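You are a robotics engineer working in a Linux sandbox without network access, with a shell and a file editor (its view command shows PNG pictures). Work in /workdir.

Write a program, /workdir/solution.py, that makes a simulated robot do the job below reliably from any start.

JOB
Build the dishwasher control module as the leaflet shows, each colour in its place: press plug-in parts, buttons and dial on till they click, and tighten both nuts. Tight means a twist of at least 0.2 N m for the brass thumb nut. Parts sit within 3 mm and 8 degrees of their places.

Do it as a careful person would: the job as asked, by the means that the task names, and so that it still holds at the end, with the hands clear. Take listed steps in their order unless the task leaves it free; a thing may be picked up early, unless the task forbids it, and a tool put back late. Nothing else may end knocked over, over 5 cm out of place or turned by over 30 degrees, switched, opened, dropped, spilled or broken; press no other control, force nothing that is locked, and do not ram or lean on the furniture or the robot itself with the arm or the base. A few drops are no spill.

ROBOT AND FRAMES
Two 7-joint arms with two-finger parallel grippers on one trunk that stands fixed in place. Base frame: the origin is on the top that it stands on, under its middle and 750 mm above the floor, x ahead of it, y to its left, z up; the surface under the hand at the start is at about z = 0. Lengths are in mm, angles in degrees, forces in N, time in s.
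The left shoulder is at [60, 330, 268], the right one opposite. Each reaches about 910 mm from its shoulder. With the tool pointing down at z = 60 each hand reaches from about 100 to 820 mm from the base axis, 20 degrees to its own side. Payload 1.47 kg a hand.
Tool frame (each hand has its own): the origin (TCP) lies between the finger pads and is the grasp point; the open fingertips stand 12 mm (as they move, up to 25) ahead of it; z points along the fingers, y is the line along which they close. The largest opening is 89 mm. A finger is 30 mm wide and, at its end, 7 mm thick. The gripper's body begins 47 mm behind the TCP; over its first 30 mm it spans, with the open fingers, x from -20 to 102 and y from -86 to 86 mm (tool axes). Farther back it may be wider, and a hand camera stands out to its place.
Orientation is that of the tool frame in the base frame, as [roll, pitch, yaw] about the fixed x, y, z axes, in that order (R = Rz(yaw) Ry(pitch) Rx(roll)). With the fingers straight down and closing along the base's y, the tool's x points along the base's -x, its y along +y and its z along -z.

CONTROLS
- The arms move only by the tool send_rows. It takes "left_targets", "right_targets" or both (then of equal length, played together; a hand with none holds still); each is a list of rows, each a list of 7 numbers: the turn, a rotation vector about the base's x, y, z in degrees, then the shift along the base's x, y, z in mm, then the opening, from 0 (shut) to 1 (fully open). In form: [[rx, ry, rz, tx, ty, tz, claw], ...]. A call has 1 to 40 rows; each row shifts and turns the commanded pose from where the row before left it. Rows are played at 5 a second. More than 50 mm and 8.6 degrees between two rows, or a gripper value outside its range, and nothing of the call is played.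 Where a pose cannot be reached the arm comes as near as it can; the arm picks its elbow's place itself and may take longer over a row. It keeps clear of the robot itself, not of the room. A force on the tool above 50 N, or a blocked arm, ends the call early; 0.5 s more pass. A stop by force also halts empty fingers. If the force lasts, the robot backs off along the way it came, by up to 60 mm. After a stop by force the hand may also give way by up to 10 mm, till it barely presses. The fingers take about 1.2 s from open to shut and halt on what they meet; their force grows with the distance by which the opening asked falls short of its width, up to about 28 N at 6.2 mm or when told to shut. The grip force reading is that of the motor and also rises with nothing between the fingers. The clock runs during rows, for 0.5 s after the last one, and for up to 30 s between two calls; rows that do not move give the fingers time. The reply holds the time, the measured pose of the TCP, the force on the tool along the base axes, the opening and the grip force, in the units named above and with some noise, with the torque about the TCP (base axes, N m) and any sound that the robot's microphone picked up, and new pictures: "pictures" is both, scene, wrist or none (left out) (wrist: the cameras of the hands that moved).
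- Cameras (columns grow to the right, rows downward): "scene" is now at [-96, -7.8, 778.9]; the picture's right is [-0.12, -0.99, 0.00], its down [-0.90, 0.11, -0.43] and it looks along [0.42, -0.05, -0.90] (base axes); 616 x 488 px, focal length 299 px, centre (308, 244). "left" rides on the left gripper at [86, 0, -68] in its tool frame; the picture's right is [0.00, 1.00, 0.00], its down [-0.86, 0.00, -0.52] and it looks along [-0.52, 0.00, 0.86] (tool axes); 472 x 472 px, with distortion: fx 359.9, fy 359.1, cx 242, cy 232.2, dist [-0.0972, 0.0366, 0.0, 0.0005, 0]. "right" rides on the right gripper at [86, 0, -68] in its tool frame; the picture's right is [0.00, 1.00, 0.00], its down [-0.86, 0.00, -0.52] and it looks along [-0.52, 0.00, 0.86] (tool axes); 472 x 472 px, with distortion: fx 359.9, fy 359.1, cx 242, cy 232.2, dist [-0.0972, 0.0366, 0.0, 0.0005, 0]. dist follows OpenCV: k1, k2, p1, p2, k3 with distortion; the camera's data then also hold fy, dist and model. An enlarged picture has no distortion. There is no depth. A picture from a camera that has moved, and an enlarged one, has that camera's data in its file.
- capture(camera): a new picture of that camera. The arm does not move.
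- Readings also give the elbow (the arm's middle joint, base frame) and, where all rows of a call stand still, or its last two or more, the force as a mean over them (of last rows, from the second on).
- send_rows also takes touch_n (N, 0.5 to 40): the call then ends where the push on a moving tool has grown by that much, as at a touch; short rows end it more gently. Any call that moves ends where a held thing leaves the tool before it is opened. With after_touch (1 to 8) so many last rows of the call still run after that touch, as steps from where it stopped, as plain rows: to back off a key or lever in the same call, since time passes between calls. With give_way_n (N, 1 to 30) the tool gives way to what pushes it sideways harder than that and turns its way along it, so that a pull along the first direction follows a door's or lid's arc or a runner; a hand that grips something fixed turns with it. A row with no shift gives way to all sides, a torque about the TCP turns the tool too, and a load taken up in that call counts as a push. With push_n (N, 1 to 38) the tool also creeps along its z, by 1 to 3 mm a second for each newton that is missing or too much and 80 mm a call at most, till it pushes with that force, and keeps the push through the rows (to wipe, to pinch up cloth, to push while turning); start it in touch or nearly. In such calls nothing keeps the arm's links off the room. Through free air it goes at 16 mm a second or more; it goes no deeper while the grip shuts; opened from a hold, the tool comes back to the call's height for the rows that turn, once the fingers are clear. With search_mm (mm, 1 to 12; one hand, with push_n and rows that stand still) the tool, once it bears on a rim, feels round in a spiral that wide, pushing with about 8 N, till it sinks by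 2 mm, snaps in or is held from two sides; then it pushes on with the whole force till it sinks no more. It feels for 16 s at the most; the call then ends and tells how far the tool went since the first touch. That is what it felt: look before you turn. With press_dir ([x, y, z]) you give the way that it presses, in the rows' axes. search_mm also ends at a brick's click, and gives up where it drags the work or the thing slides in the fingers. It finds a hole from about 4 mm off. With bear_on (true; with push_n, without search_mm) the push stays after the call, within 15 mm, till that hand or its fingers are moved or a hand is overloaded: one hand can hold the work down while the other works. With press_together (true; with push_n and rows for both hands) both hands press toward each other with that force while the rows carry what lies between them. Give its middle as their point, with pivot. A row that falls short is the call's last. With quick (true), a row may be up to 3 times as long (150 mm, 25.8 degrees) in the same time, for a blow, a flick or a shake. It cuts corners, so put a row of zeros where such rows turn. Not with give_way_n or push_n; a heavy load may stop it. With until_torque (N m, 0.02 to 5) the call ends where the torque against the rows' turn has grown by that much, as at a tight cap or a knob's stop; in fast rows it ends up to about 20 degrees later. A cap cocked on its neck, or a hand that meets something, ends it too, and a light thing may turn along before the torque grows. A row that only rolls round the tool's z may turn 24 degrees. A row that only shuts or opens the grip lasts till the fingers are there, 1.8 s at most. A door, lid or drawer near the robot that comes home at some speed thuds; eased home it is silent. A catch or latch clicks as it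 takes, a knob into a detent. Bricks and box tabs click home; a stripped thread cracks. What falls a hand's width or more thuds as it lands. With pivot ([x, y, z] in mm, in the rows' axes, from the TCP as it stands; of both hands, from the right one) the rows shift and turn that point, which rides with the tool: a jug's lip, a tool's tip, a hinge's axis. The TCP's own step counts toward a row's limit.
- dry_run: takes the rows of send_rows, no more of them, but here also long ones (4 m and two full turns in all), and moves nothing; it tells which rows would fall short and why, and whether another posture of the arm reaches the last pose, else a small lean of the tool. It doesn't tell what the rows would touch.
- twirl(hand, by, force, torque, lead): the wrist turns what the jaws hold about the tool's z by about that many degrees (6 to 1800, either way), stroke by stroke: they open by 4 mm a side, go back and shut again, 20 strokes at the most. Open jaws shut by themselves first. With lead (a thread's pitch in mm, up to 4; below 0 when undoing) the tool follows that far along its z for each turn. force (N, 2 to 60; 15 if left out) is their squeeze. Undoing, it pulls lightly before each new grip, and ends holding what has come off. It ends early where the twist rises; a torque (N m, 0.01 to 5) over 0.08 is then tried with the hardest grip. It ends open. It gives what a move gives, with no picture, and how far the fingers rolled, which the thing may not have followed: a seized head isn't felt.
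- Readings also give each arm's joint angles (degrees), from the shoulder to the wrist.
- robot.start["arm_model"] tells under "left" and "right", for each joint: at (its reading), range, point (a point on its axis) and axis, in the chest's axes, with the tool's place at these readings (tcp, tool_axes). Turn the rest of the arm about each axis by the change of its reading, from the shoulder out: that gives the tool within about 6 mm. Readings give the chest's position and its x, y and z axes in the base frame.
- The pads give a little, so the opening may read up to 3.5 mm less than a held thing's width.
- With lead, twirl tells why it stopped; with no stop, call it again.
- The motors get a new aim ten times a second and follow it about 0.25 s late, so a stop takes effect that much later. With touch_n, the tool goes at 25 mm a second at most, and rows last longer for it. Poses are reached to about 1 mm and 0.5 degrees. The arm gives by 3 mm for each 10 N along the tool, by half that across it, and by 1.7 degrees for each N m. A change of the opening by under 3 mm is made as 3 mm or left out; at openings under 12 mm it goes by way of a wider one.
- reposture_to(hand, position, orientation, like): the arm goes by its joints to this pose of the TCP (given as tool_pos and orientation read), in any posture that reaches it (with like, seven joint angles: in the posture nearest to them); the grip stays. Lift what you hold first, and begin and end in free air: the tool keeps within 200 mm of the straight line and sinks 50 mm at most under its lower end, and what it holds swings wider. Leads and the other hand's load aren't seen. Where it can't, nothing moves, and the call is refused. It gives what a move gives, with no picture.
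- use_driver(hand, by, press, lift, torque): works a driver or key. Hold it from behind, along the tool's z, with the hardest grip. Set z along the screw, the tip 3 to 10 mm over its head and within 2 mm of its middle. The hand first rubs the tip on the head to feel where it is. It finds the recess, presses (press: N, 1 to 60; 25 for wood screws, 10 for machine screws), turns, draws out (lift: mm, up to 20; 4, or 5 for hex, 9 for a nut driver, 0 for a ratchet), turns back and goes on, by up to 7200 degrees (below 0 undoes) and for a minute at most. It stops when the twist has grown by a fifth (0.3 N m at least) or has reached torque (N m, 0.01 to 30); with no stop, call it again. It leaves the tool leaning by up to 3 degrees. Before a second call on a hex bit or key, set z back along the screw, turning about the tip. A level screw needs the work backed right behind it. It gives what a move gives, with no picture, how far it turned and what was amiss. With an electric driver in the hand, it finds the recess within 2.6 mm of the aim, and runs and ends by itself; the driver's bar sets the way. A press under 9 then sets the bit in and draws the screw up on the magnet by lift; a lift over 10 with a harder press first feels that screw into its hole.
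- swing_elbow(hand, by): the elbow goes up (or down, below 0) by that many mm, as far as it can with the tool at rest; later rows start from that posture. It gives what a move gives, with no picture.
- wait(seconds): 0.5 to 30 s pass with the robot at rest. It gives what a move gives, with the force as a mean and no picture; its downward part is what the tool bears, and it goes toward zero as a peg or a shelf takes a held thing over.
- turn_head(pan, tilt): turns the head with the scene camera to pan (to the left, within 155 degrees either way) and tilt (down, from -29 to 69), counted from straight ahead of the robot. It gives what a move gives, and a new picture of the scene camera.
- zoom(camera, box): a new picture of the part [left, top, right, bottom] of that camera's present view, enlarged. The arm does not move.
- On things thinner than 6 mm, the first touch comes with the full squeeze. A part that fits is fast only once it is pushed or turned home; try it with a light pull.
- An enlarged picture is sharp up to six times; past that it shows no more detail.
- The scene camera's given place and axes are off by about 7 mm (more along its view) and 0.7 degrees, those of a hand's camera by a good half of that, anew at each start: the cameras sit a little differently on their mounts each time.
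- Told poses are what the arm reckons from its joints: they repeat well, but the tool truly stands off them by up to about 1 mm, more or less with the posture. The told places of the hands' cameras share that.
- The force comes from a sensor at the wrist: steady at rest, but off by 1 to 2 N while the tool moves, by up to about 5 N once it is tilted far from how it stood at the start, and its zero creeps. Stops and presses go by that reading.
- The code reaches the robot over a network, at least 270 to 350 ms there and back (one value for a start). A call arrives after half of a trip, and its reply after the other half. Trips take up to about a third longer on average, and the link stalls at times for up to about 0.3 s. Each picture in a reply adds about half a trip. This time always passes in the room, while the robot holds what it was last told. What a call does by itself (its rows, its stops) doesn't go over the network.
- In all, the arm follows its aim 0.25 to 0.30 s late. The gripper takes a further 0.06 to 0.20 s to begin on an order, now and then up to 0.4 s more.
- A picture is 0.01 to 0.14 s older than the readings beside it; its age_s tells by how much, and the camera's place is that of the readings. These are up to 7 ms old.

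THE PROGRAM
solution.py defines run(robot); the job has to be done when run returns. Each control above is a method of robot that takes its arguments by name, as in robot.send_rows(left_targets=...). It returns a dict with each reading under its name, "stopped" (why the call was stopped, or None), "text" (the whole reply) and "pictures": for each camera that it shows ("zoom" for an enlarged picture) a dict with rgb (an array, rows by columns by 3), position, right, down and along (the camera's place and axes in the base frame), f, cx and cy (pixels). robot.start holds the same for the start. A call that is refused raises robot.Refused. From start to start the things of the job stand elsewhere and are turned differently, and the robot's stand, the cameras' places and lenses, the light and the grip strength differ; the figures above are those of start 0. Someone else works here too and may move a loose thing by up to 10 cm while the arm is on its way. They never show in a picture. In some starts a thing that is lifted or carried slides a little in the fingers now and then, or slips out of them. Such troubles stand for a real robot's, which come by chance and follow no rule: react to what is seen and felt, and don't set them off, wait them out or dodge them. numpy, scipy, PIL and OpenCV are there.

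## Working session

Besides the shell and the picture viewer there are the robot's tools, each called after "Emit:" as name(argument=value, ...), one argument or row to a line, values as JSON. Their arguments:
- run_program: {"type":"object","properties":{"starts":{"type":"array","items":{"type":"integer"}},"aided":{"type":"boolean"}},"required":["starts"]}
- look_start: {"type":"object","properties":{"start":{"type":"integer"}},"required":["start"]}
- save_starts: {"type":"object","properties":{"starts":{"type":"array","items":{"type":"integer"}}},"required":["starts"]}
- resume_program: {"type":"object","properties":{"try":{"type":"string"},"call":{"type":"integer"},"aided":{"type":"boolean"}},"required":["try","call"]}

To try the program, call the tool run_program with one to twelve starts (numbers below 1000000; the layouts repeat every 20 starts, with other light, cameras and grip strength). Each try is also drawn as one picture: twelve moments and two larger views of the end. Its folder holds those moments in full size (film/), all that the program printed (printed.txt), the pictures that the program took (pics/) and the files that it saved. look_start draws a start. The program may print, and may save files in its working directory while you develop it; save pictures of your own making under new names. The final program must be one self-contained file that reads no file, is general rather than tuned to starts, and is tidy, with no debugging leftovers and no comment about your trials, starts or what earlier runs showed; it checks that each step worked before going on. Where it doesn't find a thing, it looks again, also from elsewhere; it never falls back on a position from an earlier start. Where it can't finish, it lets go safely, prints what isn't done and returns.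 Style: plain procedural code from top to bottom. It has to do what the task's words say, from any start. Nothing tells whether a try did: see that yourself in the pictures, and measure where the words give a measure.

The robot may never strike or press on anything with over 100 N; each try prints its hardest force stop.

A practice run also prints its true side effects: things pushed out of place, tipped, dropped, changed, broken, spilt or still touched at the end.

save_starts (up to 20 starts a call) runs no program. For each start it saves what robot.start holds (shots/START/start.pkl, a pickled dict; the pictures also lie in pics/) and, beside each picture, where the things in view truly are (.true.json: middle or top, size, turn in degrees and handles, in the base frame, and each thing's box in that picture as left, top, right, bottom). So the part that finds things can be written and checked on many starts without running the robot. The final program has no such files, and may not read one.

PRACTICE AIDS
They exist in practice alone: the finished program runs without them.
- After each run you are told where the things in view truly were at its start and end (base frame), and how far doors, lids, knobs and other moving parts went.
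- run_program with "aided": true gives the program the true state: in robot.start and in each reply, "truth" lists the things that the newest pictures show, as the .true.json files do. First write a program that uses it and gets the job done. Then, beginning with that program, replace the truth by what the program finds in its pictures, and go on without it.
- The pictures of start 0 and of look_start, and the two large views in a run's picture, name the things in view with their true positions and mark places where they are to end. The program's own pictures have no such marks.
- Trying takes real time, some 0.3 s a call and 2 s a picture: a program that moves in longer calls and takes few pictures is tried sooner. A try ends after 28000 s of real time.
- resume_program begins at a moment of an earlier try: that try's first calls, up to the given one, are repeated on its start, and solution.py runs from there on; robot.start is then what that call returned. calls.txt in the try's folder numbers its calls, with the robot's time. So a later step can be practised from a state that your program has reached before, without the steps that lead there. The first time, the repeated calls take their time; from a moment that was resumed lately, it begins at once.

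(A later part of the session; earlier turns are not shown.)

```bash
cd /workdir; cat dev/sol/d_reach.py dev/sol/e_move.py
```

```text
# ---------------------------------------------------------------------------------------------
# Choosing poses that the arms reach and that have room
# ---------------------------------------------------------------------------------------------

ELBOW_SIDES = np.array([0, 60, -60, 120, -120, 180, -180, 230, -230])
JOINT_MARGINS = np.array([25, 20, 30, 12, 30, 20, 25])
HALF_TURNS = np.array([180, 0, 180, 0, 0, 0, 0])
HOVER = 85
CLUTTER_HEIGHT = 280
BARRED = 100


def shoulder_of(hand):
    return carry(STATE["chest"], STATE["arms"][hand]["point"][0])


def joints_of(hand):
    return np.array(STATE["reading"][hand + "_joint angles"], float)


def arm_frames(hand, joints):
    """For rows of joint angles: the tool's poses, and the joints' places and axes."""
    model, frames, places, axes = STATE["arms"][hand], np.tile(STATE["chest"], (len(joints), 1, 1)), [], []
    for point, axis, angles in zip(model["point"], model["axis"], (joints - model["at"]).T):
        places.append(frames[:, :3] @ np.r_[point, 1])
        axes.append(frames[:, :3, :3] @ axis)
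        step = np.tile(np.eye(4), (len(joints), 1, 1))
        step[:, :3, :3] = Rotation.from_rotvec(np.outer(angles, axis), degrees=True).as_matrix()
        step[:, :3, 3] = point - step[:, :3, :3] @ point
        frames = frames @ step
    tool = shift(*model["tcp"])
    tool[:3, :3] = np.transpose(model["tool_axes"])
    return frames @ tool, np.stack(places, 1), np.stack(axes, 1)


def wrist_offsets(hand, tools):
    return tools[:, :3, 3] - 200 * tools[:, :3, 2] - shoulder_of(hand)


def solve_arm(hand, tools, joints, sides=None):
    """Joint angles for these tool poses, with the elbow so far to the side, and what each falls short by."""
    across = np.cross((0, 0, 1), wrist_offsets(hand, tools))
    across /= np.linalg.norm(across, axis=1, keepdims=True)
    for _ in range(30):
        now, places, axes = arm_frames(hand, joints)
        side = ((places[:, 3] - shoulder_of(hand)) * across).sum(1)
        sides = side if sides is None else sides
        miss = np.c_[(tools - now)[:, :3, 3], 200 * np.radians(turn_between(now, tools)), .3 * (sides - side)]
        swing = np.cross(axes, places[:, 3:4] - places) @ across[:, :, None] * (np.arange(7) < 3)[:, None]
        slopes = np.concatenate([np.cross(axes, now[:, None, :3, 3] - places), 200 * axes, .3 * swing], 2)
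        normal = slopes @ slopes.transpose(0, 2, 1) + 50 * np.eye(7)
        step = np.degrees(np.linalg.solve(normal, slopes @ miss[..., None]))[..., 0]
        joints = joints + step * 15 / np.maximum(np.abs(step).max(1, keepdims=True), 15)
    return joints, np.linalg.norm(miss[:, :6], axis=1)


def untwisted(joints):
    """For rows of joint angles, those that give the same posture with the upper arm twisted less."""
    return wrap(np.where(np.abs(wrap(joints[:, 2:3])) > 120, joints * (1, -1, 1, 1, 1, 1, 1) + HALF_TURNS, joints))


def room_maps(leaving=None):
    """The heights of what the hands keep clear of: as they are, and with a close and a wide margin."""
    things = [thing for thing in STATE["things"] + STATE["trays"] if thing is not leaving]
    if STATE["unit"] is not None and STATE["unit"] is not leaving:
        things.append(dict(name="unit", pose=STATE["unit"]))
    heights = height_map(things)
    for place, radius, top in [(np.zeros(2), 35, 800)] + [(shoulder_of(hand), 60, 330) for hand in HANDS]:
        heights[distances_from(place) < 66] = 20
        heights[distances_from(place) < radius] = top
    return dict(heights=heights, close=grown(heights, 2), wide=grown(heights, 10) + 4)


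def block_points(low, high, spacing):
    lines = [np.linspace(a, b, int(np.ceil(abs(b - a) / spacing)) + 1) for a, b in zip(low, high)]
    return np.stack(np.meshgrid(*lines), -1).reshape(-1, 3)


@lru_cache
def hand_points(width, gap):
    """Points through the fingers, as they open from this width by the gap a side, and through the rest."""
    inner, outer, tip = width / 2, width / 2 + gap, tip_length(width)
    sections = (0, 15, 7), (10, 15, 7), (20, 15, 9), (4.5, 7, 10), (9, 7, 13), (20, 7, 15)
    finger = np.vstack([block_points((-half, inner, tip - back), (half, outer + thickness, tip - back), 4)
                        for back, half, thickness in sections])
    wrist = block_points((-55, -55, -150), (55, 55, -78), 16)
    body = [block_points((-20, -outer - 30, -77), (20, outer + 30, tip - 34), 16),
            block_points((20, -22, -95), (110, 22, -50), 16), wrist[np.hypot(*wrist[:, :2].T) < 58]]
    return np.vstack([finger, finger * (1, -1, 1)]), np.vstack(body)


def clutter_cost(points, allowance=0):
    """The cost of having these points, or each row of them, in or near things that aren't of the kit."""
    levels = np.searchsorted(CLUTTER_LEVELS[1:], points[..., 2] - 8)
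    intrusion = (STATE["clutter"][(levels, *cells_of(points))] * (points[..., 2] < CLUTTER_HEIGHT)).max(-1)
    intrusion = np.maximum(intrusion - allowance, 0)
    return np.minimum(intrusion ** 2 / 8, 50 + intrusion / 4)


def crowding(room, points, heights="wide"):
    """The cost of having these points, or each row of them, where they are."""
    barred = (points[..., 2] < room[heights][cells_of(points)]).any(-1)
    return BARRED * barred + clutter_cost(points, 10 * (heights == "close"))


def hand_crowding(room, tool, width, gap):
    fingers, body = hand_points(round(width), gap)
    return max(crowding(room, carry(tool, fingers), "close"), crowding(room, carry(tool, body)))


def link_points(places, radius):
    """Points round the lower forearm and the wrist, for rows of joint places."""
    middles = [places[:, 5] + share * (places[:, end] - places[:, 5]) for end, share in product((3, 6), (0, .2, .4))]
    around = np.array([turn("z", angle)[:3, 0] * radius - 20 * UP for angle in range(0, 360, 45)] + [-55 * UP])
    return (np.stack(middles, 1)[:, :, None] + around).reshape(len(places), -1, 3)


def postures(hand, tools, room, hover):
    """For each tool pose, the cost of the best posture for it and for hovering over it, and the latter."""
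    model, count = STATE["arms"][hand], len(ELBOW_SIDES)
    sense, (lowest, highest) = model["axis"][0][2], np.transpose(model["range"])
    bearings = heading(wrist_offsets(hand, tools).T)
    joints = np.repeat([(sense * bearing, -25, 0, 140, 0, 60, sense * wrap(bearing - azimuth_of(tool)))
                        for bearing, tool in zip(bearings, tools)], count, 0)
    sides = np.tile(ELBOW_SIDES, len(tools))
    costs = np.abs(sides) / 60
    for lift in (0, hover):
        joints, short = solve_arm(hand, raised(np.repeat(tools, count, 0), lift), joints, sides)
        if lift == 0:
            joints = untwisted(joints)
            costs += np.maximum(np.abs(joints[:, 4]) - 100, 0) / 2 + np.maximum(np.abs(joints[:, 2]) - 60, 0) / 5
            costs += np.maximum(-joints[:, 5], 0) / 8
            places = arm_frames(hand, joints)[1]
            costs += crowding(room, link_points(places, 40)) + clutter_cost(link_points(places, 85)) / 3
        margins = np.minimum(joints - lowest, highest - joints)
        costs += (np.maximum(JOINT_MARGINS - margins, 0) ** 2).sum(1) / 80 + BARRED * (margins.min(1) < 2) + 10 * short
    costs += np.abs(joints - joints_of(hand)).sum(1) / 150
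    best = costs.reshape(-1, count).argmin(1) + count * np.arange(len(tools))
    return costs[best], joints[best]


def column_cost(hand, tool):
    """The cost of having a hand near the robot's columns, where the arms move badly or not at all."""
    places = carry(tool, [(0, 0, -100), CAMERA_PLACE, (0, 0, -250)])[:, :2]
    own, other = [np.linalg.norm(places - shoulder_of(side)[:2], axis=1)
                  for side in sorted(HANDS, key=lambda side: side != hand)]
    return (max(0, 230 - own[0]) + max(0, 205 - other[0], 225 - other[2]) + max(0, 150 - other[1])) / 3


def failure_cost(hand, tool):
    """The cost of a pose that is like those at which this hand has failed before."""
    return sum(15 * np.exp(-np.hypot(*(pose - tool)[:2, 3]) / 40) for who, pose in STATE["failures"]
               if who == hand and alike(tool, pose, 200, 20))


def keeps_off_itself(hand, tool):
    """Whether the robot takes a pose near its own columns; it can be asked while the other hand is parked."""
    if any(who == hand and alike(tool, pose, 8, 6) for who, pose in STATE["refusals"]):
        return False
    places = carry(tool, [(0, 0, 0), (0, 0, -200)])
    if STATE["out"] - {hand} or min(np.hypot(*(places - shoulder_of(side)).T[:2]).min() for side in HANDS) > 240:
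        return True
    for pose in (tool, raised(tool, HOVER)):
        row = [*turn_between(tool_pose(hand), pose), *(pose - tool_pose(hand))[:3, 3], STATE["claw"][hand]]
        if "no clear posture" in call("dry_run", **{hand + "_targets": [list(map(float, row))]})["text"]:
            STATE["refusals"].append((hand, tool))
            return False
    return True


def cheapest(hand, options, room, best=None):
    """Of options with a tool pose, a width, a gap and a cost, the one that costs least all told."""
    best, rated = best or dict(cost=BARRED), []
    for option in options:
        if option["cost"] >= best["cost"]:
            continue
        tool = option["tool"]
        stretch = max(0, np.linalg.norm(wrist_offsets(hand, tool[None])) - 620) / 8
        tightness = column_cost(hand, tool) + hand_crowding(room, tool, option["width"], option["gap"])
        rated.append(dict(option, hand=hand, cost=option["cost"] + failure_cost(hand, tool) + stretch + tightness))
    rated.sort(key=lambda option: option["cost"])
    while rated and rated[0]["cost"] < best["cost"] - 2:
        batch, rated = rated[:24], rated[24:]
        costs, joints = postures(hand, np.array([option["tool"] for option in batch]), room, HOVER)
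        costs += [option["cost"] for option in batch]
        for index in np.argsort(costs):
            if costs[index] < best["cost"] and keeps_off_itself(hand, batch[index]["tool"]):
                best = dict(batch[index], cost=costs[index], joints=joints[index])
    return best
# ---------------------------------------------------------------------------------------------
# Moving and taking pictures
# ---------------------------------------------------------------------------------------------

OPEN_LEVEL, OPEN_FRONT = 320, 290
TRAVEL_LEVELS = 110, 150, 200, 260, OPEN_LEVEL, 400
SHELF_FRONT, SHELF_UNDERSIDE = 470, 635


def call(control, **arguments):
    """Uses one of the robot's controls, and notes the readings, a click, and a thing that got away."""
    reply = getattr(STATE["robot"], control)(**arguments)
    if "left_tool_pos" in reply:
        STATE["reading"] = reply
    STATE["clicked"] |= "snap" in str(reply.get("heard"))
    load = STATE["load"]
    if load and ("left the tool" in str(reply.get("stopped")) or opening_of(load["hand"]) < load["width"] / 2):
        STATE["load"] = None
        STATE["fallen"][load["name"]] = tool_pose(load["hand"]) @ load["hold"]
        STATE["stale"] = True
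        if not is_small(load["name"]):
            STATE["things"] = []
        raise Setback(f"the {load['name']} slipped out of the fingers")
    return reply


def play(hand, rows, **options):
    rows = [[*map(float, row), STATE["claw"][hand]] for row in rows]
    return call("send_rows", **{hand + "_targets": rows}, **options)


def set_jaws(hand, opening):
    STATE["claw"][hand] = float(min(opening / FULL_OPENING, 1))
    play(hand, np.zeros((1, 6)))


def push(hand, force, rows=8):
    """Presses along the fingers, giving way to the sides."""
    play(hand, np.zeros((rows, 6)), push_n=force, give_way_n=1)


def glide(hand, goal, step=40, **options):
    """Moves the tool along a straight line; tells whether it got there."""
    now = tool_pose(hand)
    move = np.r_[turn_between(now, goal), (goal - now)[:3, 3]]
    count = min(39, int(max(np.linalg.norm(move[:3]) / 8, np.linalg.norm(move[3:]) / step)) + 1)
    reply = play(hand, [move / count] * count + [np.zeros(6)], **options)
    return not reply["stopped"] and alike(tool_pose(hand), goal, 3, 3)


def back_off(hand, goal, trouble):
    """Notes that a hand failed to get to a goal, and takes it up and away."""
    STATE["failures"].append((hand, goal))
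    lift(hand, 50)
    raise Setback(f"the {hand} hand {trouble}")


def go(hand, goal, step=40):
    if not glide(hand, goal, step):
        back_off(hand, goal, "didn't get where it was sent")


def lift(hand, height):
    glide(hand, raised(tool_pose(hand), height), 25)


def swept_points(hand):
    """Points through a hand and what it holds, in the tool's frame."""
    points, load = list(hand_points(round(opening_of(hand)), 0)), STATE["load"]
    if load and load["hand"] == hand:
        points.append(carry(load["hold"], shape_of(load["name"])["points"]))
    return np.vstack(points)


def route_is_clear(hand, stops, room):
    """Whether the arm and its load pass clear of all, the wall shelf too, as the joints run from stop to stop."""
    joints = np.vstack([np.linspace(start, end, 16) for start, end in zip(stops, stops[1:])])
    (tools, places, _), points = arm_frames(hand, joints), swept_points(hand)
    links = np.concatenate([places, (tools[:, :3, 3] - 250 * tools[:, :3, 2])[:, None]], 1)
    if ((links[..., 0] + 45 > SHELF_FRONT) & (links[..., 2] + 60 > SHELF_UNDERSIDE)).any():
        return False
    costs = np.array([crowding(room, carry(raised(tool, -20), points)) for tool in tools])
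    costs = np.maximum(costs, clutter_cost(link_points(places, 60)))
    sinks = tools[:, 2, 3].min() < tools[[0, -1], 2, 3].min() - 48
    return not sinks and costs.max() < BARRED and costs.max() <= max(costs[0], costs[-1]) + 4


def at_level(pose, level):
    return raised(pose, max(0, level - pose[2, 3]))


def drawn_back(pose):
    """The pose brought back to where nothing tall stands."""
    return shift(min(0, OPEN_FRONT - pose[0, 3]), 0, 0) @ pose


def draw_back(hand):
    glide(hand, at_level(tool_pose(hand), OPEN_LEVEL))
    glide(hand, drawn_back(tool_pose(hand)))


def routes(hand, goal, joints, last_resort):
    """Routes to a goal as poses and joint angles: clear ones from low to high, at last any over everything."""
    room, doubtful = room_maps(), []
    for level, via in product(TRAVEL_LEVELS, (None, "middle", "home", "back")):
        poses, seeds = [at_level(tool_pose(hand), level), at_level(goal, level)], [joints_of(hand), joints]
        if via == "middle":
            seeds.insert(1, np.mean(seeds, 0))
            poses.insert(1, arm_frames(hand, seeds[1][None])[0][0])
            poses[1][:3, 3] = (poses[0] + poses[2])[:3, 3] / 2
        if via == "home":
            poses.insert(1, shift(*shoulder_of(hand)[:2] * (1, .5) + (260, 0), level) @ pointing(0))
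            seeds.insert(1, postures(hand, poses[1][None], room, 0)[1][0])
        if via == "back":
            poses.insert(1, drawn_back(poses[1]))
            seeds.insert(1, joints)
        stops, short = solve_arm(hand, np.array(poses), np.array(seeds))
        stops[1:] = untwisted(stops[1:])
        poses = np.where(short[:, None, None] < 2, poses, arm_frames(hand, stops)[0])
        if short.max() < 50 and route_is_clear(hand, stops, room):
            yield poses, stops
        elif last_resort and level == OPEN_LEVEL and (not STATE["load"] or is_small(STATE["load"]["name"])):
            doubtful.append((poses, stops))
    yield from reversed(doubtful)


def follow(hand, poses, stops):
    """Rises to the first pose of a route and goes on by the joints; tells whether the robot took it."""
    if poses[0][2, 3] > tool_pose(hand)[2, 3] + 3:
        lift(hand, poses[0][2, 3] - tool_pose(hand)[2, 3])
    for pose, joints in zip(poses[1:], stops[1:]):
        angles = Rotation.from_matrix(pose[:3, :3]).as_euler("xyz", degrees=True)
        try:
            reply = call("reposture_to", hand=hand, position=pose[:3, 3].tolist(), orientation=angles.tolist(),
                         like=joints.tolist())
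        except STATE["robot"].Refused:
            return False
        if reply["stopped"]:
            back_off(hand, poses[-1], "was stopped on its way")
    return True


def travel(hand, goal, joints):
    """Takes the tool through free air to a goal, in this posture and no higher than it has to."""
    clear_the_way(hand)
    STATE["out"] |= {hand}
    near = alike(tool_pose(hand), goal, 30, 25) and np.abs(joints - joints_of(hand)).max() < 60
    if not near and not any(follow(hand, *route) for route in islice(routes(hand, goal, joints, False), 4)):
        draw_back(hand)
        if not any(follow(hand, *route) for route in islice(routes(hand, goal, joints, True), 7)):
            STATE["failures"].append((hand, goal))
            raise Setback(f"the {hand} hand found no way")
    if not alike(tool_pose(hand), goal, 2, 2):
        go(hand, goal)


def visit(hand, goal):
    """Takes the tool to a pose in free air, in whichever posture suits."""
    if not alike(tool_pose(hand), goal, 3, 3):
        travel(hand, goal, postures(hand, goal[None], room_maps(), 0)[1][0])


def park(hand):
    side = np.sign(shoulder_of(hand)[1])
    visit(hand, shift(*shoulder_of(hand)[:2] + (170, 330 * side), 340) @ pointing(60 * side))
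    STATE["out"] -= {hand}


def clear_the_way(hand):
    """Parks the other hand, if it is out."""
    own, others = STATE["out"] & {hand}, STATE["out"] - {hand}
    STATE["out"] = set()
    try:
        for other in others:
            park(other)
    finally:
        STATE["out"] |= own


def looking_at(point, azimuth, tilt, distance):
    """The tool's pose for a camera that looks at this point."""
    return shift(*point) @ pointing(azimuth, tilt) @ shift(*-CAMERA_PLACE - distance * CAMERA_AXES[:, 2])


def photograph(hand):
    return make_view(hand, call("capture", camera=hand)["pictures"][hand])


def close_up(hand, point, size):
    """An enlarged picture of a square of this size round a point."""
    lens = dict(STATE["lens"][hand], told=tool_pose(hand) @ STATE["lens"][hand]["on_tool"])
    edge = len(lens["rgb"])
    half = np.clip(size / 2 * pixels_per_mm(lens, point), edge / 12, edge / 2)
    middle = project(lens, point).clip(half, edge - half)
    reply = call("zoom", camera=hand, box=np.r_[middle - half, middle + half].tolist())
    return make_view(hand, reply["pictures"]["zoom"])
```

```bash
cd /workdir; cat dev/sol/f_stock.py
```

```text
# ---------------------------------------------------------------------------------------------
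# Taking stock
# ---------------------------------------------------------------------------------------------

STATIONS = {"right": (-600, -380, -160), "left": (60, 270, 500)}
STATION_ROWS = (345, 420, 28), (455, 435, 36)
STATION_SHIFTS = (0, 0), (-45, 60), (40, -60)
WORKING_REACH = 620


def survey():
    """Pictures of the bench from above, from other places each time."""
    dx, dy = STATION_SHIFTS[STATE["surveys"] % len(STATION_SHIFTS)]
    STATE["surveys"] += 1
    views = []
    for hand, stations in STATIONS.items():
        for way, (x, z, tilt) in zip((1, -1), reversed(STATION_ROWS)):
            for y in stations[::way]:
                visit(hand, shift(x + dx, y + dy, z) @ pointing(0, tilt) @ shift(*-CAMERA_PLACE))
                if opening_of(hand) < FULL_OPENING - 5:
                    set_jaws(hand, FULL_OPENING)
                views.append(photograph(hand))
    return views


def unit_close_ups(hand, azimuth):
    """Enlarged pictures of the unit's two ends, with the camera as near to this azimuth as suits the arm."""
    clear_the_way(hand)
    options = [dict(tool=looking_at(STATE["unit"][:3, 3], azimuth + angle, tilt, 340) @ shift(20, 0, 0),
                    width=FULL_OPENING, gap=0, cost=(abs(angle) + abs(tilt - 15)) / 2)
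               for angle, tilt in product(range(-60, 61, 15), (15, 28))]
    plan = cheapest(hand, options, room_maps())
    if plan["cost"] >= BARRED:
        raise Setback("the housing can't be viewed")
    travel(hand, plan["tool"], plan["joints"])
    return [close_up(hand, carry(STATE["unit"], (x, 0, 15)), 200) for x in (-80, 80)]


def calibrate_on_housing(hand):
    """Views the empty housing from three sides, which also tells which way round it stands."""
    outward = heading(STATE["unit"][:3, 3] - shoulder_of(hand))
    views = [view for angle in (-80, 0, 80) for view in unit_close_ups(hand, outward + angle)]
    shape, studs = shape_of("housing"), make_shape(STUD_SOLIDS, 2)
    for span, lift_slack in ((12, 8), (4, 2), (3, 2)):
        fits = [fit_flat(view, shape, STATE["unit"], span, (-1, 0, 1), 1, (9, 9, lift_slack, .5, .5, 5), 8)
                for view in views]
        way = max((0, 180), key=lambda way: sum(fit_quality(match_edges(view, studs, pose @ turn("z", way), 1.5))
                                                for view, (_, pose) in zip(views, fits)))
        quality = min(quality for quality, _ in fits)
        if quality > .3:
            quality, STATE["unit"] = calibrate(hand, views, shape, [pose @ turn("z", way) for _, pose in fits])
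    if quality < .45:
        STATE["mount"][hand] = np.eye(4)
        raise Setback("the housing wasn't seen clearly")


def measure_unit(hand, azimuth):
    """Sets the unit's pose by where its two studs are seen."""
    studs = []
    for view, (x, y) in zip(unit_close_ups(hand, azimuth), STUDS):
        quality, pose = fit_flat(view, shape_of("unit"), STATE["unit"], 6, (-1.5, 0, 1.5))
        if quality < .4:
            STATE["stale"] = True
            raise Setback("the housing isn't where it was")
        studs.append(carry(pose, (x, y, 0)))
    STATE["unit"] = (shift(*np.mean(studs, 0)) @ turn("z", heading(studs[1] - studs[0]))
                     @ shift(*-np.mean(STUDS, 0), 0))


def is_sure(thing):
    return thing.get("quality", 1) >= SURE


def loose_names():
    """The names of the small parts that are still to be fitted."""
    return {step[0] for step in STATE["steps"] if is_small(step[0])}


def needed_and_known():
    """How many things of each name are still to be fitted, and of how many the places are known for sure."""
    return (Counter(step[0] for step in STATE["steps"]),
            Counter(thing["name"] for thing in STATE["things"] if is_sure(thing)))


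def missing_names():
    needed, known = needed_and_known()
    return list(needed - known)


def note(thing):
    """Lists a part that has been made out, unless a clearer one is known in the same place."""
    rivals = [other for other in STATE["things"] if apart(thing["pose"], other["pose"]) < 11]
    if all(other.get("quality", 1) < thing["quality"] for other in rivals):
        for other in rivals:
            forget(other)
        STATE["things"].append(thing)


def forget(thing):
    STATE["things"] = [other for other in STATE["things"] if other is not thing]


def lose_track_of(thing):
    """Forgets a thing, and calls for a new survey unless it was a doubtful find and nothing has fallen."""
    forget(thing)
    STATE["stale"] |= is_sure(thing) or thing["name"] in STATE["fallen"]


def covers_unit(thing):
    return (height_map([thing]) * height_map([dict(name="unit", pose=STATE["unit"])])).any()


def find_on_unit(name):
    """Looks from two sides for a part that may have fallen onto the unit; sockets can pass for parts there."""
    drop, heights = STATE["fallen"][name][:3, 3], height_map([dict(name="unit", pose=STATE["unit"])])
    hand = min(HANDS, key=lambda hand: abs(np.linalg.norm(STATE["unit"][:3, 3] - shoulder_of(hand)) - 520))
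    outward, z = heading(STATE["unit"][:3, 3] - shoulder_of(hand)), np.median(heights[heights > 0]) + 12
    shares = colour_patches(unit_close_ups(hand, outward - 50), name, z) * (heights > 0)
    places = [np.r_[MAP_PLACES[i, j], z] for i, j in peaks_of(shares, 8, .35)]
    sightings = []
    for place in sorted(places, key=lambda place: np.linalg.norm((place - drop)[:2]))[:24]:
        view = close_up(hand, place, 80)
        sightings.append((view, fits_in_any_attitude(view, name, place)))
    unit_close_ups(hand, outward + 50)
    found = []
    for view, fits in sightings:
        other = close_up(hand, fits[0][1][:3, 3], 80) if fits else None
        found += [fit_from_two_sides(view, other, name, pose) for _, pose in fits]
    found = [(quality - .08 * sum(alike(pose, tool, 40, 360) for _, tool in STATE["failures"]), pose)
             for quality, pose in found
             if quality > .45 and pose[2, 3] - extent(name, pose, UP) / 2 > heights[cells_of(pose[:3, 3])] - 10]
    if found:
        quality, pose = best_of(found, None)
        STATE["things"].append(dict(name=name, pose=pose, quality=quality - .2))


def may_be_drawn(thing):
    """Whether a find may be a drawing on the leaflet: colourless, not upright, unclear and by something tall."""
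    colourless = COLOURS[thing["name"].split()[0]][1][0] == 0
    return (colourless and lean_of(thing["pose"]) > 20 and thing["quality"] < .67
            and STATE["clutter"][-1][distances_from(thing["pose"][:3, 3]) < 60].any())


def find_parts(views):
    """Takes a close look at each small outline, the clearest first, until no part is missing."""
    scores = {hand: blob_scores([view for view in views if view["hand"] == hand]) for hand in HANDS}
    nearest = np.argmin([view["remoteness"] for view in views], 0)
    nearer_hand = np.array([view["hand"] for view in views])[nearest]
    scores = np.maximum(*[scores[hand] * np.where(nearer_hand == hand, 1, .6) for hand in HANDS])
    scores[grown(STATE["clutter"][0] > 60, 52) > 0] = 0
    scores[np.minimum(*[distances_from(shoulder_of(hand)) for hand in HANDS]) > WORKING_REACH] = 0
    scores[grown(height_map(STATE["things"] + [dict(name="unit", pose=STATE["unit"])]), 4) > 0] = 0
    scores[grown(height_map([thing for thing in STATE["things"] if is_small(thing["name"])]), 10) > 0] = 0
    for place in (np.zeros(2), *map(shoulder_of, HANDS)):
        scores[distances_from(place) < 72] = 0
    for least, index in product((2.6, 2, 1.6), reversed(range(len(views)))):
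        hand = views[index]["hand"]
        while any(map(is_small, missing_names())) and scores[nearest == index].max(initial=0) > least:
            place = MAP_PLACES.reshape(-1, 2)[(scores * (nearest == index)).argmax()]
            visit(hand, views[index]["tool"])
            thing = identify(close_up(hand, np.r_[place, 14], 80), place, loose_names(), 8)
            scores[distances_from(place) < (5 if thing else 12)] = 0
            if thing and not may_be_drawn(thing):
                note(thing)
                scores[grown(height_map([thing]), 10 if is_sure(thing) else 0) > 0] = 0


def note_clutter(clutter):
    """Keeps, for each level, how deep each place lies in the clutter or its margin; known things don't count."""
    clutter = clutter & (grown(height_map(list(filter(is_sure, STATE["things"]))), 22) == 0)
    for place in (np.zeros(2), *map(shoulder_of, HANDS)):
        clutter &= distances_from(place) > 150
    STATE["clutter"] = np.array([depth_inside(grown(depth_inside(level) > 10, 26) > 0) for level in clutter])


def take_stock():
    """Finds the housing, the trays, whatever else stands about, and the things that are missing."""
    STATE["stale"] = True
    views = survey()
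    unit = find_large("unit", views)
    if not STATE["calibrated"]:
        if unit is None:
            raise Setback("the housing wasn't found")
        STATE["unit"] = laid_flat(unit, 0)
        for hand in HANDS:
            calibrate_on_housing(hand)
        STATE["calibrated"], STATE["homes"]["unit"] = True, STATE["unit"]
    elif unit is not None:
        STATE["unit"] = laid_flat(unit, 0) @ turn("z", 180 * (unit[:3, 0] @ STATE["unit"][:3, 0] < 0))
    for score, guess in rough_places("tray", views) if len(STATE["trays"]) < 2 else []:
        if score > .45 and not support_under(guess[:3, 3]):
            pose = fit_large("tray", best_view("tray", views, guess), guess, 3)[1]
            STATE["trays"].append(dict(name="tray", pose=pose))
    needed, known = needed_and_known()
    STATE["things"] = [thing for thing in STATE["things"] if is_small(thing["name"]) and is_sure(thing)
                       and known[thing["name"]] <= needed[thing["name"]] and not covers_unit(thing)]
    for name in missing_names():
        pose = None if is_small(name) else find_large(name, views)
        if pose is not None:
            STATE["things"].append(dict(name=name, pose=pose))
            STATE["homes"].setdefault(name, pose)
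    covered = height_map(STATE["things"] + STATE["trays"] + [dict(name="unit", pose=STATE["unit"])])
    clutter = clutter_maps(views, grown(covered, 16) > 0)
    note_clutter(clutter)
    for name in set(filter(is_small, missing_names())) & set(STATE["fallen"]):
        find_on_unit(name)
    find_parts(views)
    STATE["things"] = [thing for thing in STATE["things"]
                       if is_sure(thing) or thing["name"] in missing_names() or not covers_unit(thing)]
    note_clutter(clutter)
    STATE["stale"] = False
```

```bash
cd /workdir; cat dev/sol/g_handle.py
```

```text
# ---------------------------------------------------------------------------------------------
# Picking up and setting down
# ---------------------------------------------------------------------------------------------

MOST_TILT = 66
DOUBTFUL_COST = 55


def seat_of(step):
    """The pose that a step's thing is to end in."""
    name, x, y, z = step
    return STATE["unit"] @ shift(x, y, z + (spec_of(name)["size"][2] / 2 if is_small(name) else 0))


def settled(name, pose):
    """How a small part comes to rest if it is let go in this pose."""
    axis = np.abs(pose[2, :3]).argmax()
    levelling = Rotation.align_vectors([UP], [pose[:3, axis] * np.sign(pose[2, axis])])[0]
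    pose = nudged(pose, np.r_[0, 0, 0, levelling.as_rotvec(degrees=True)], np.eye(3))
    return raised(pose, support_under(pose[:3, 3]) + extent(name, pose, UP) / 2 - pose[2, 3])


def small_grip(thing, aim, cost, azimuth, tilt, offset, height, gap):
    """A grip with the part so far toward the camera, and the fingertips so high above its foot."""
    name, pose = thing["name"], thing["pose"]
    width = extent(name, pose, pointing(azimuth)[:3, 1])
    tips = pose[2, 3] - extent(name, pose, UP) / 2 + height + 15 * abs(np.sin(np.radians(tilt)))
    tool = (shift(*pose[:2, 3], tips) @ turn("z", azimuth) @ shift(-offset, 0, 0)
            @ pointing(0, tilt) @ shift(0, 0, -tip_length(width)))
    return dict(thing=thing, aim=aim, tool=tool, width=width, gap=gap, cost=cost + 5 - gap)


def grips_on(thing, aim):
    """Grips to "fit" a thing at once, to "tip" it a quarter turn toward upright, or only to "move" it."""
    name, pose, spec = thing["name"], thing["pose"], spec_of(thing["name"])
    if not is_small(name):
        return [dict(thing=thing, aim=aim, width=spec["width"], gap=8, cost=abs(tilt) / 2,
                     tool=(raised(pose, abs(tilt) / 6) @ shift(*spec["grip"]) @ pointing(spec["heading"] + way, tilt)
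                           @ shift(0, 0, -tip_length(spec["width"]))))
                for way, tilt in product((0, 180), (0, -15, 18))
                if aim == ("move" if covers_unit(thing) else "fit")]
    lean, gaps = lean_of(pose), (5, 2.5)
    on_end = abs(lean - 90) > 45
    front = heading(pose[:3, 0 if on_end else 2])
    spins = on_end and is_round(name)
    square = np.arange(0, 360, 15) if spins else (front, front + 180)
    if aim != "move" and covers_unit(thing):
        return []
    if aim == "fit":
        return [small_grip(thing, aim, extra, azimuth, 0, 0, spec["bare"] + extra, gap)
                for azimuth, extra, gap in product(square, (0, 2), gaps) if lean < 6]
    if aim == "tip":
        tilts = (-3, 3) if is_round(name) else (-10, -3, 3)
        return [small_grip(thing, aim, 2 * tilts.index(tilt) + 2 * (height - 1), azimuth, tilt,
                           extent(name, pose, pointing(azimuth)[:3, 0]) / 2 - 16.5, height, gap)
                for azimuth, tilt, height, gap in product(square if on_end else [front], tilts, (1, 3.8), gaps)
                if lean > 60]
    azimuths = front + np.arange(0, 360, 30 if spins else 90)
    return [small_grip(thing, aim, 22 + abs(tilt) / 8 + abs(offset) / 2 + height, azimuth, tilt,
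                       offset - 15 * np.sin(np.radians(tilt)), height, gap)
            for azimuth, tilt, offset, height, gap
            in product(azimuths, (0, -15, -25, 25, 45, 57), (0, -6, 6, -11, 11), (1.5, 4, 7, 9, 13), gaps)
            if not (tilt and abs(offset) > 6) and height < extent(name, pose, UP) - 2.9]


def clear_roll(hand, tool, wrist, way, room):
    """How far the tool can roll one way round a nut, with its wrist that far round already."""
    width = PARTS["nut"]["size"][0]
    for angle in range(0, 168, 12):
        if way * wrist + angle > 148 or hand_crowding(room, tool @ turn("z", way * (angle + 12)), width, 4) > 12:
            return angle
    return 168


def wrist_angle(hand, tool):
    """About how far the last joint is from its middle in this pose."""
    return wrap(heading(tool[:3, 3] - shoulder_of(hand)) - azimuth_of(tool))


def plan_seating(hand, step, hold, width, room):
    """The best of the turns at which a thing that is held in this way can go into its seat."""
    name, options = step[0], []
    for angle in (range(0, 360, 15) if is_round(name) else (0, 180) if is_small(name) else (0,)):
        tool, cost = seat_of(step) @ turn("z", angle) @ inverse(hold), 0
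        if name == "nut":
            wrist = wrist_angle(hand, tool)
            cost = (168 - clear_roll(hand, tool, wrist, 1, room)) / 6 + BARRED * (abs(wrist) > 152)
        options.append(dict(tool=tool, angle=angle, width=width, gap=3, cost=cost))
    return cheapest(hand, options, room)


def seating_handicaps(step):
    """For each hand, how much worse than the other it is placed to seat a small part."""
    _, depth, height = spec_of(step[0])["size"]
    hold = shift(0, 0, tip_length(depth) + spec_of(step[0])["bare"] - height / 2) @ turn("x", 180)
    room = room_maps()
    costs = {hand: plan_seating(hand, step, hold, depth, room)["cost"] for hand in HANDS}
    costs = {hand: cost + BARRED * (cost >= BARRED) for hand, cost in costs.items()}
    return {hand: max(0, cost - min(costs.values()) - 6) for hand, cost in costs.items()}


def plan_grip(thing, step, aims=("fit", "tip", "move")):
    """The cheapest grip on a thing by either hand, counting in what it takes to seat it."""
    room, best = room_maps(thing), dict(cost=BARRED)
    for aim, hand in product(aims, sorted(HANDS, key=lambda hand: hand not in STATE["out"])):
        grips = grips_on(thing, aim)
        for grip in grips:
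            grip["cost"] += 2 * (hand not in STATE["out"]) + STATE["handicaps"][hand] * (aim == "fit")
            if not is_small(thing["name"]):
                goal = seat_of(step) if aim == "fit" else raised(STATE["homes"][thing["name"]], 6)
                tool = goal @ inverse(thing["pose"]) @ grip["tool"]
                grip["sequel"] = cheapest(hand, [dict(tool=tool, width=grip["width"], gap=3, cost=0)], room)
                grip["cost"] += grip["sequel"]["cost"]
        best = cheapest(hand, grips, room, best)
    return best


def plan_next_grip(thing, step):
    """A grip on the thing or, if it is hemmed in, on a part that is in the way."""
    grip = plan_grip(thing, step)
    if grip["cost"] < BARRED and STATE["out"] - {grip["hand"]} and (is_sure(thing) or grip["cost"] < DOUBTFUL_COST):
        clear_the_way(grip["hand"])
        grip = plan_grip(thing, step)
    neighbours = [other for other in STATE["things"] if other is not thing and is_small(other["name"])
                  and is_sure(other) and apart(other["pose"], thing["pose"]) < 60]
    for other in sorted(neighbours, key=lambda other: apart(other["pose"], thing["pose"])):
        if grip["cost"] >= BARRED and is_sure(thing):
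            grip = plan_grip(other, step, ("move",))
    if grip["cost"] >= (BARRED if is_sure(thing) or covers_unit(thing) else DOUBTFUL_COST):
        STATE["failures"].append((None, thing["pose"]))
        lose_track_of(thing)
        raise Setback(f"the {thing['name']} can't be reached")
    return grip


def look_again(hand, thing, ends_known):
    """Measures a thing's pose from just above it."""
    name, pose = thing["name"], thing["pose"]
    if not is_small(name):
        quality, found = fit_flat(photograph(hand), shape_of(name), pose, 8, np.arange(-3, 4), 1, (9, 9, 2, 2, 2, 5))
        found = found if quality > .45 else None
    elif covers_unit(thing):
        quality, found = fit_flat(close_up(hand, pose[:3, 3], 80), shape_of(name), pose, 3, slack=(2, 2, .5, 5, 5, 5))
        found = found if quality > .2 else None
    else:
        found = identify(close_up(hand, pose[:3, 3], 80), pose[:3, 3], loose_names(), 9)
        found = found["pose"] if found and found["name"] == name else None
        if found is not None and ends_known and found[:3, 2] @ pose[:3, 2] < -.7:
            found = found @ turn("x", 180)
    if found is None:
        STATE["failures"].append((hand, raised(tool_pose(hand), -HOVER)))
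        lose_track_of(thing)
        raise Setback(f"the {name} isn't where it was")
    thing["pose"] = found


def hover_over(thing, step):
    """Brings a hand over the next thing to be gripped, and gives the grip as seen from there."""
    grip, ends_known = plan_next_grip(thing, step), False
    for _ in range(3):
        hand, before = grip["hand"], grip["thing"]["pose"]
        travel(hand, raised(grip["tool"], HOVER), grip["joints"])
        look_again(hand, grip["thing"], ends_known)
        ends_known |= before[:3, 2] @ grip["thing"]["pose"][:3, 2] < -.7
        grip = plan_next_grip(thing, step)
        if grip["hand"] == hand and alike(raised(grip["tool"], HOVER), tool_pose(hand), 25, 35):
            return grip
    travel(grip["hand"], raised(grip["tool"], HOVER), grip["joints"])
    return grip


def comes_loose(hand, name):
    """Lifts a gripped thing gently; a nut that has dropped onto a thread is unscrewed."""
    for _ in range(3):
        if glide(hand, raised(tool_pose(hand), 10), 4, touch_n=9):
            return True
        if name == "nut":
            call("twirl", hand=hand, by=-720, lead=-THREAD_PITCH)
            set_jaws(hand, 0)
    return False


def close_on(grip):
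    """Lowers the open fingers round a thing and shuts them; tells whether they got down."""
    hand, tool = grip["hand"], grip["tool"]
    set_jaws(hand, grip["width"] + 2 * grip["gap"])
    go(hand, raised(tool, 32), 20)
    down = glide(hand, raised(tool, 6), 5, touch_n=4) and glide(hand, tool, 3, touch_n=4)
    if down:
        set_jaws(hand, 0)
    return down


def take(grip):
    """Grips a thing and lifts it. After a second miss in one place, every thing is looked for anew."""
    hand, thing, tool, width = grip["hand"], grip["thing"], grip["tool"], grip["width"]
    name = thing["name"]
    if close_on(grip):
        hold = inverse(tool) @ thing["pose"]
        hold[::2, 3] = (inverse(tool_pose(hand)) @ thing["pose"])[::2, 3]
        least = min(width, *spec_of(name)["size"]) if grip["aim"] == "move" else width
        if least - 3 < opening_of(hand) < width + 3 and comes_loose(hand, name):
            forget(thing)
            down = -turn("z", azimuth_of(tool))[:3, 0] if grip["aim"] == "tip" else -UP
            STATE["load"] = dict(hand=hand, name=name, width=max(opening_of(hand), least - 3), hold=hold,
                                 origin=thing["pose"], down=down @ thing["pose"][:3, :3])
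            lift(hand, HOVER - 10)
            return
    lose_track_of(thing)
    if any(apart(tool, pose) < 40 for _, pose in STATE["failures"]):
        STATE["things"] = []
    STATE["failures"].append((hand, tool))
    set_jaws(hand, width + 2 * grip["gap"])
    lift(hand, HOVER)
    raise Setback(f"the fingers didn't get hold of the {name}")


def let_go(gap):
    load, STATE["load"] = STATE["load"], None
    set_jaws(load["hand"], load["width"] + 2 * gap)


def free_spots(room, near, hands):
    """Roomy places on the bench or a tray that these hands reach, with their costs, the best first."""
    space = depth_inside(np.isin(room["heights"], (0, TRAY_TOP)) & (STATE["clutter"][0] == 0))
    costs = distances_from(near) / 60 + np.maximum(70 - space, 0) / 6
    for hand in hands:
        costs += np.maximum(np.abs(distances_from(shoulder_of(hand)) - 460) - 200, 0) / 8
    usable = ((space > 32) & (MAP_PLACES[..., 0] > 160))[::15, ::15]
    spots = zip(costs[::15, ::15][usable], MAP_PLACES[::15, ::15][usable])
    return sorted(spots, key=lambda spot: spot[0])[:40]


def plan_setting_down(load):
    """The best place and attitude for the hand to leave its load in, with a view to the next grip."""
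    hand, name, hold, room = load["hand"], load["name"], load["hold"], room_maps()
    if not is_small(name):
        places = [(0, STATE["homes"][name] @ inverse(hold))]
    else:
        next_hand = min(HANDS, key=lambda other: STATE["handicaps"][other] + 10 * (other != hand))
        down = hold[:3, :3] @ load["down"]
        tilt = min(np.degrees(np.arctan2(-down[0], down[2])), MOST_TILT)
        spots, places = free_spots(room, (load["origin"] + STATE["unit"])[:2, 3] / 2, {hand, next_hand}), []
        for azimuth in range(0, 360, 30):
            attitude = pointing(azimuth, tilt)
            pose = attitude @ hold
            foot = pose[:3, 3] - UP * extent(name, pose, UP) / 2
            tipping = pointing(heading(pose[:3, 2]), -6)
            for cost, spot in spots:
                place = np.r_[spot, support_under(spot)]
                if abs(pose[2, 2]) < .7:
                    tool = shift(*place + 30 * UP) @ tipping
                    cost += hand_crowding(room, tool, 20, 5) + max(0, abs(wrist_angle(next_hand, tool)) - 130) / 4
                places.append((cost, shift(*place - foot) @ attitude))
    options = [dict(tool=raised(tool, 6), width=load["width"], gap=5, cost=cost) for cost, tool in places]
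    return cheapest(hand, options, room)


def set_down():
    """Leaves a small part on a free spot, and a large one where it came from."""
    load = STATE["load"]
    hand, name, plan = load["hand"], load["name"], plan_setting_down(load)
    if plan["cost"] >= BARRED:
        raise Setback(f"there is no room to set the {name} down")
    travel(hand, raised(plan["tool"], HOVER), plan["joints"])
    go(hand, raised(plan["tool"], 30), 20)
    if glide(hand, plan["tool"], 4, touch_n=4):
        glide(hand, raised(plan["tool"], -12), 1, touch_n=2)
    if is_small(name) and tool_pose(hand)[2, 3] > plan["tool"][2, 3] + 8:
        STATE["failures"].append((hand, plan["tool"]))
        lift(hand, HOVER)
        raise Setback(f"something is in the way of setting the {name} down")
    pose = tool_pose(hand) @ load["hold"]
    STATE["things"].append(dict(name=name, pose=settled(name, pose) if is_small(name) else pose))
    STATE["stale"] |= not is_small(name)
    let_go(5)
    lift(hand, HOVER)


def lower_and_let_go():
    """Leaves the load on whatever is under it."""
    hand = STATE["load"]["hand"]
    glide(hand, raised(tool_pose(hand), -tool_pose(hand)[2, 3]), 5, touch_n=3)
    let_go(5)
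    lift(hand, HOVER)
```

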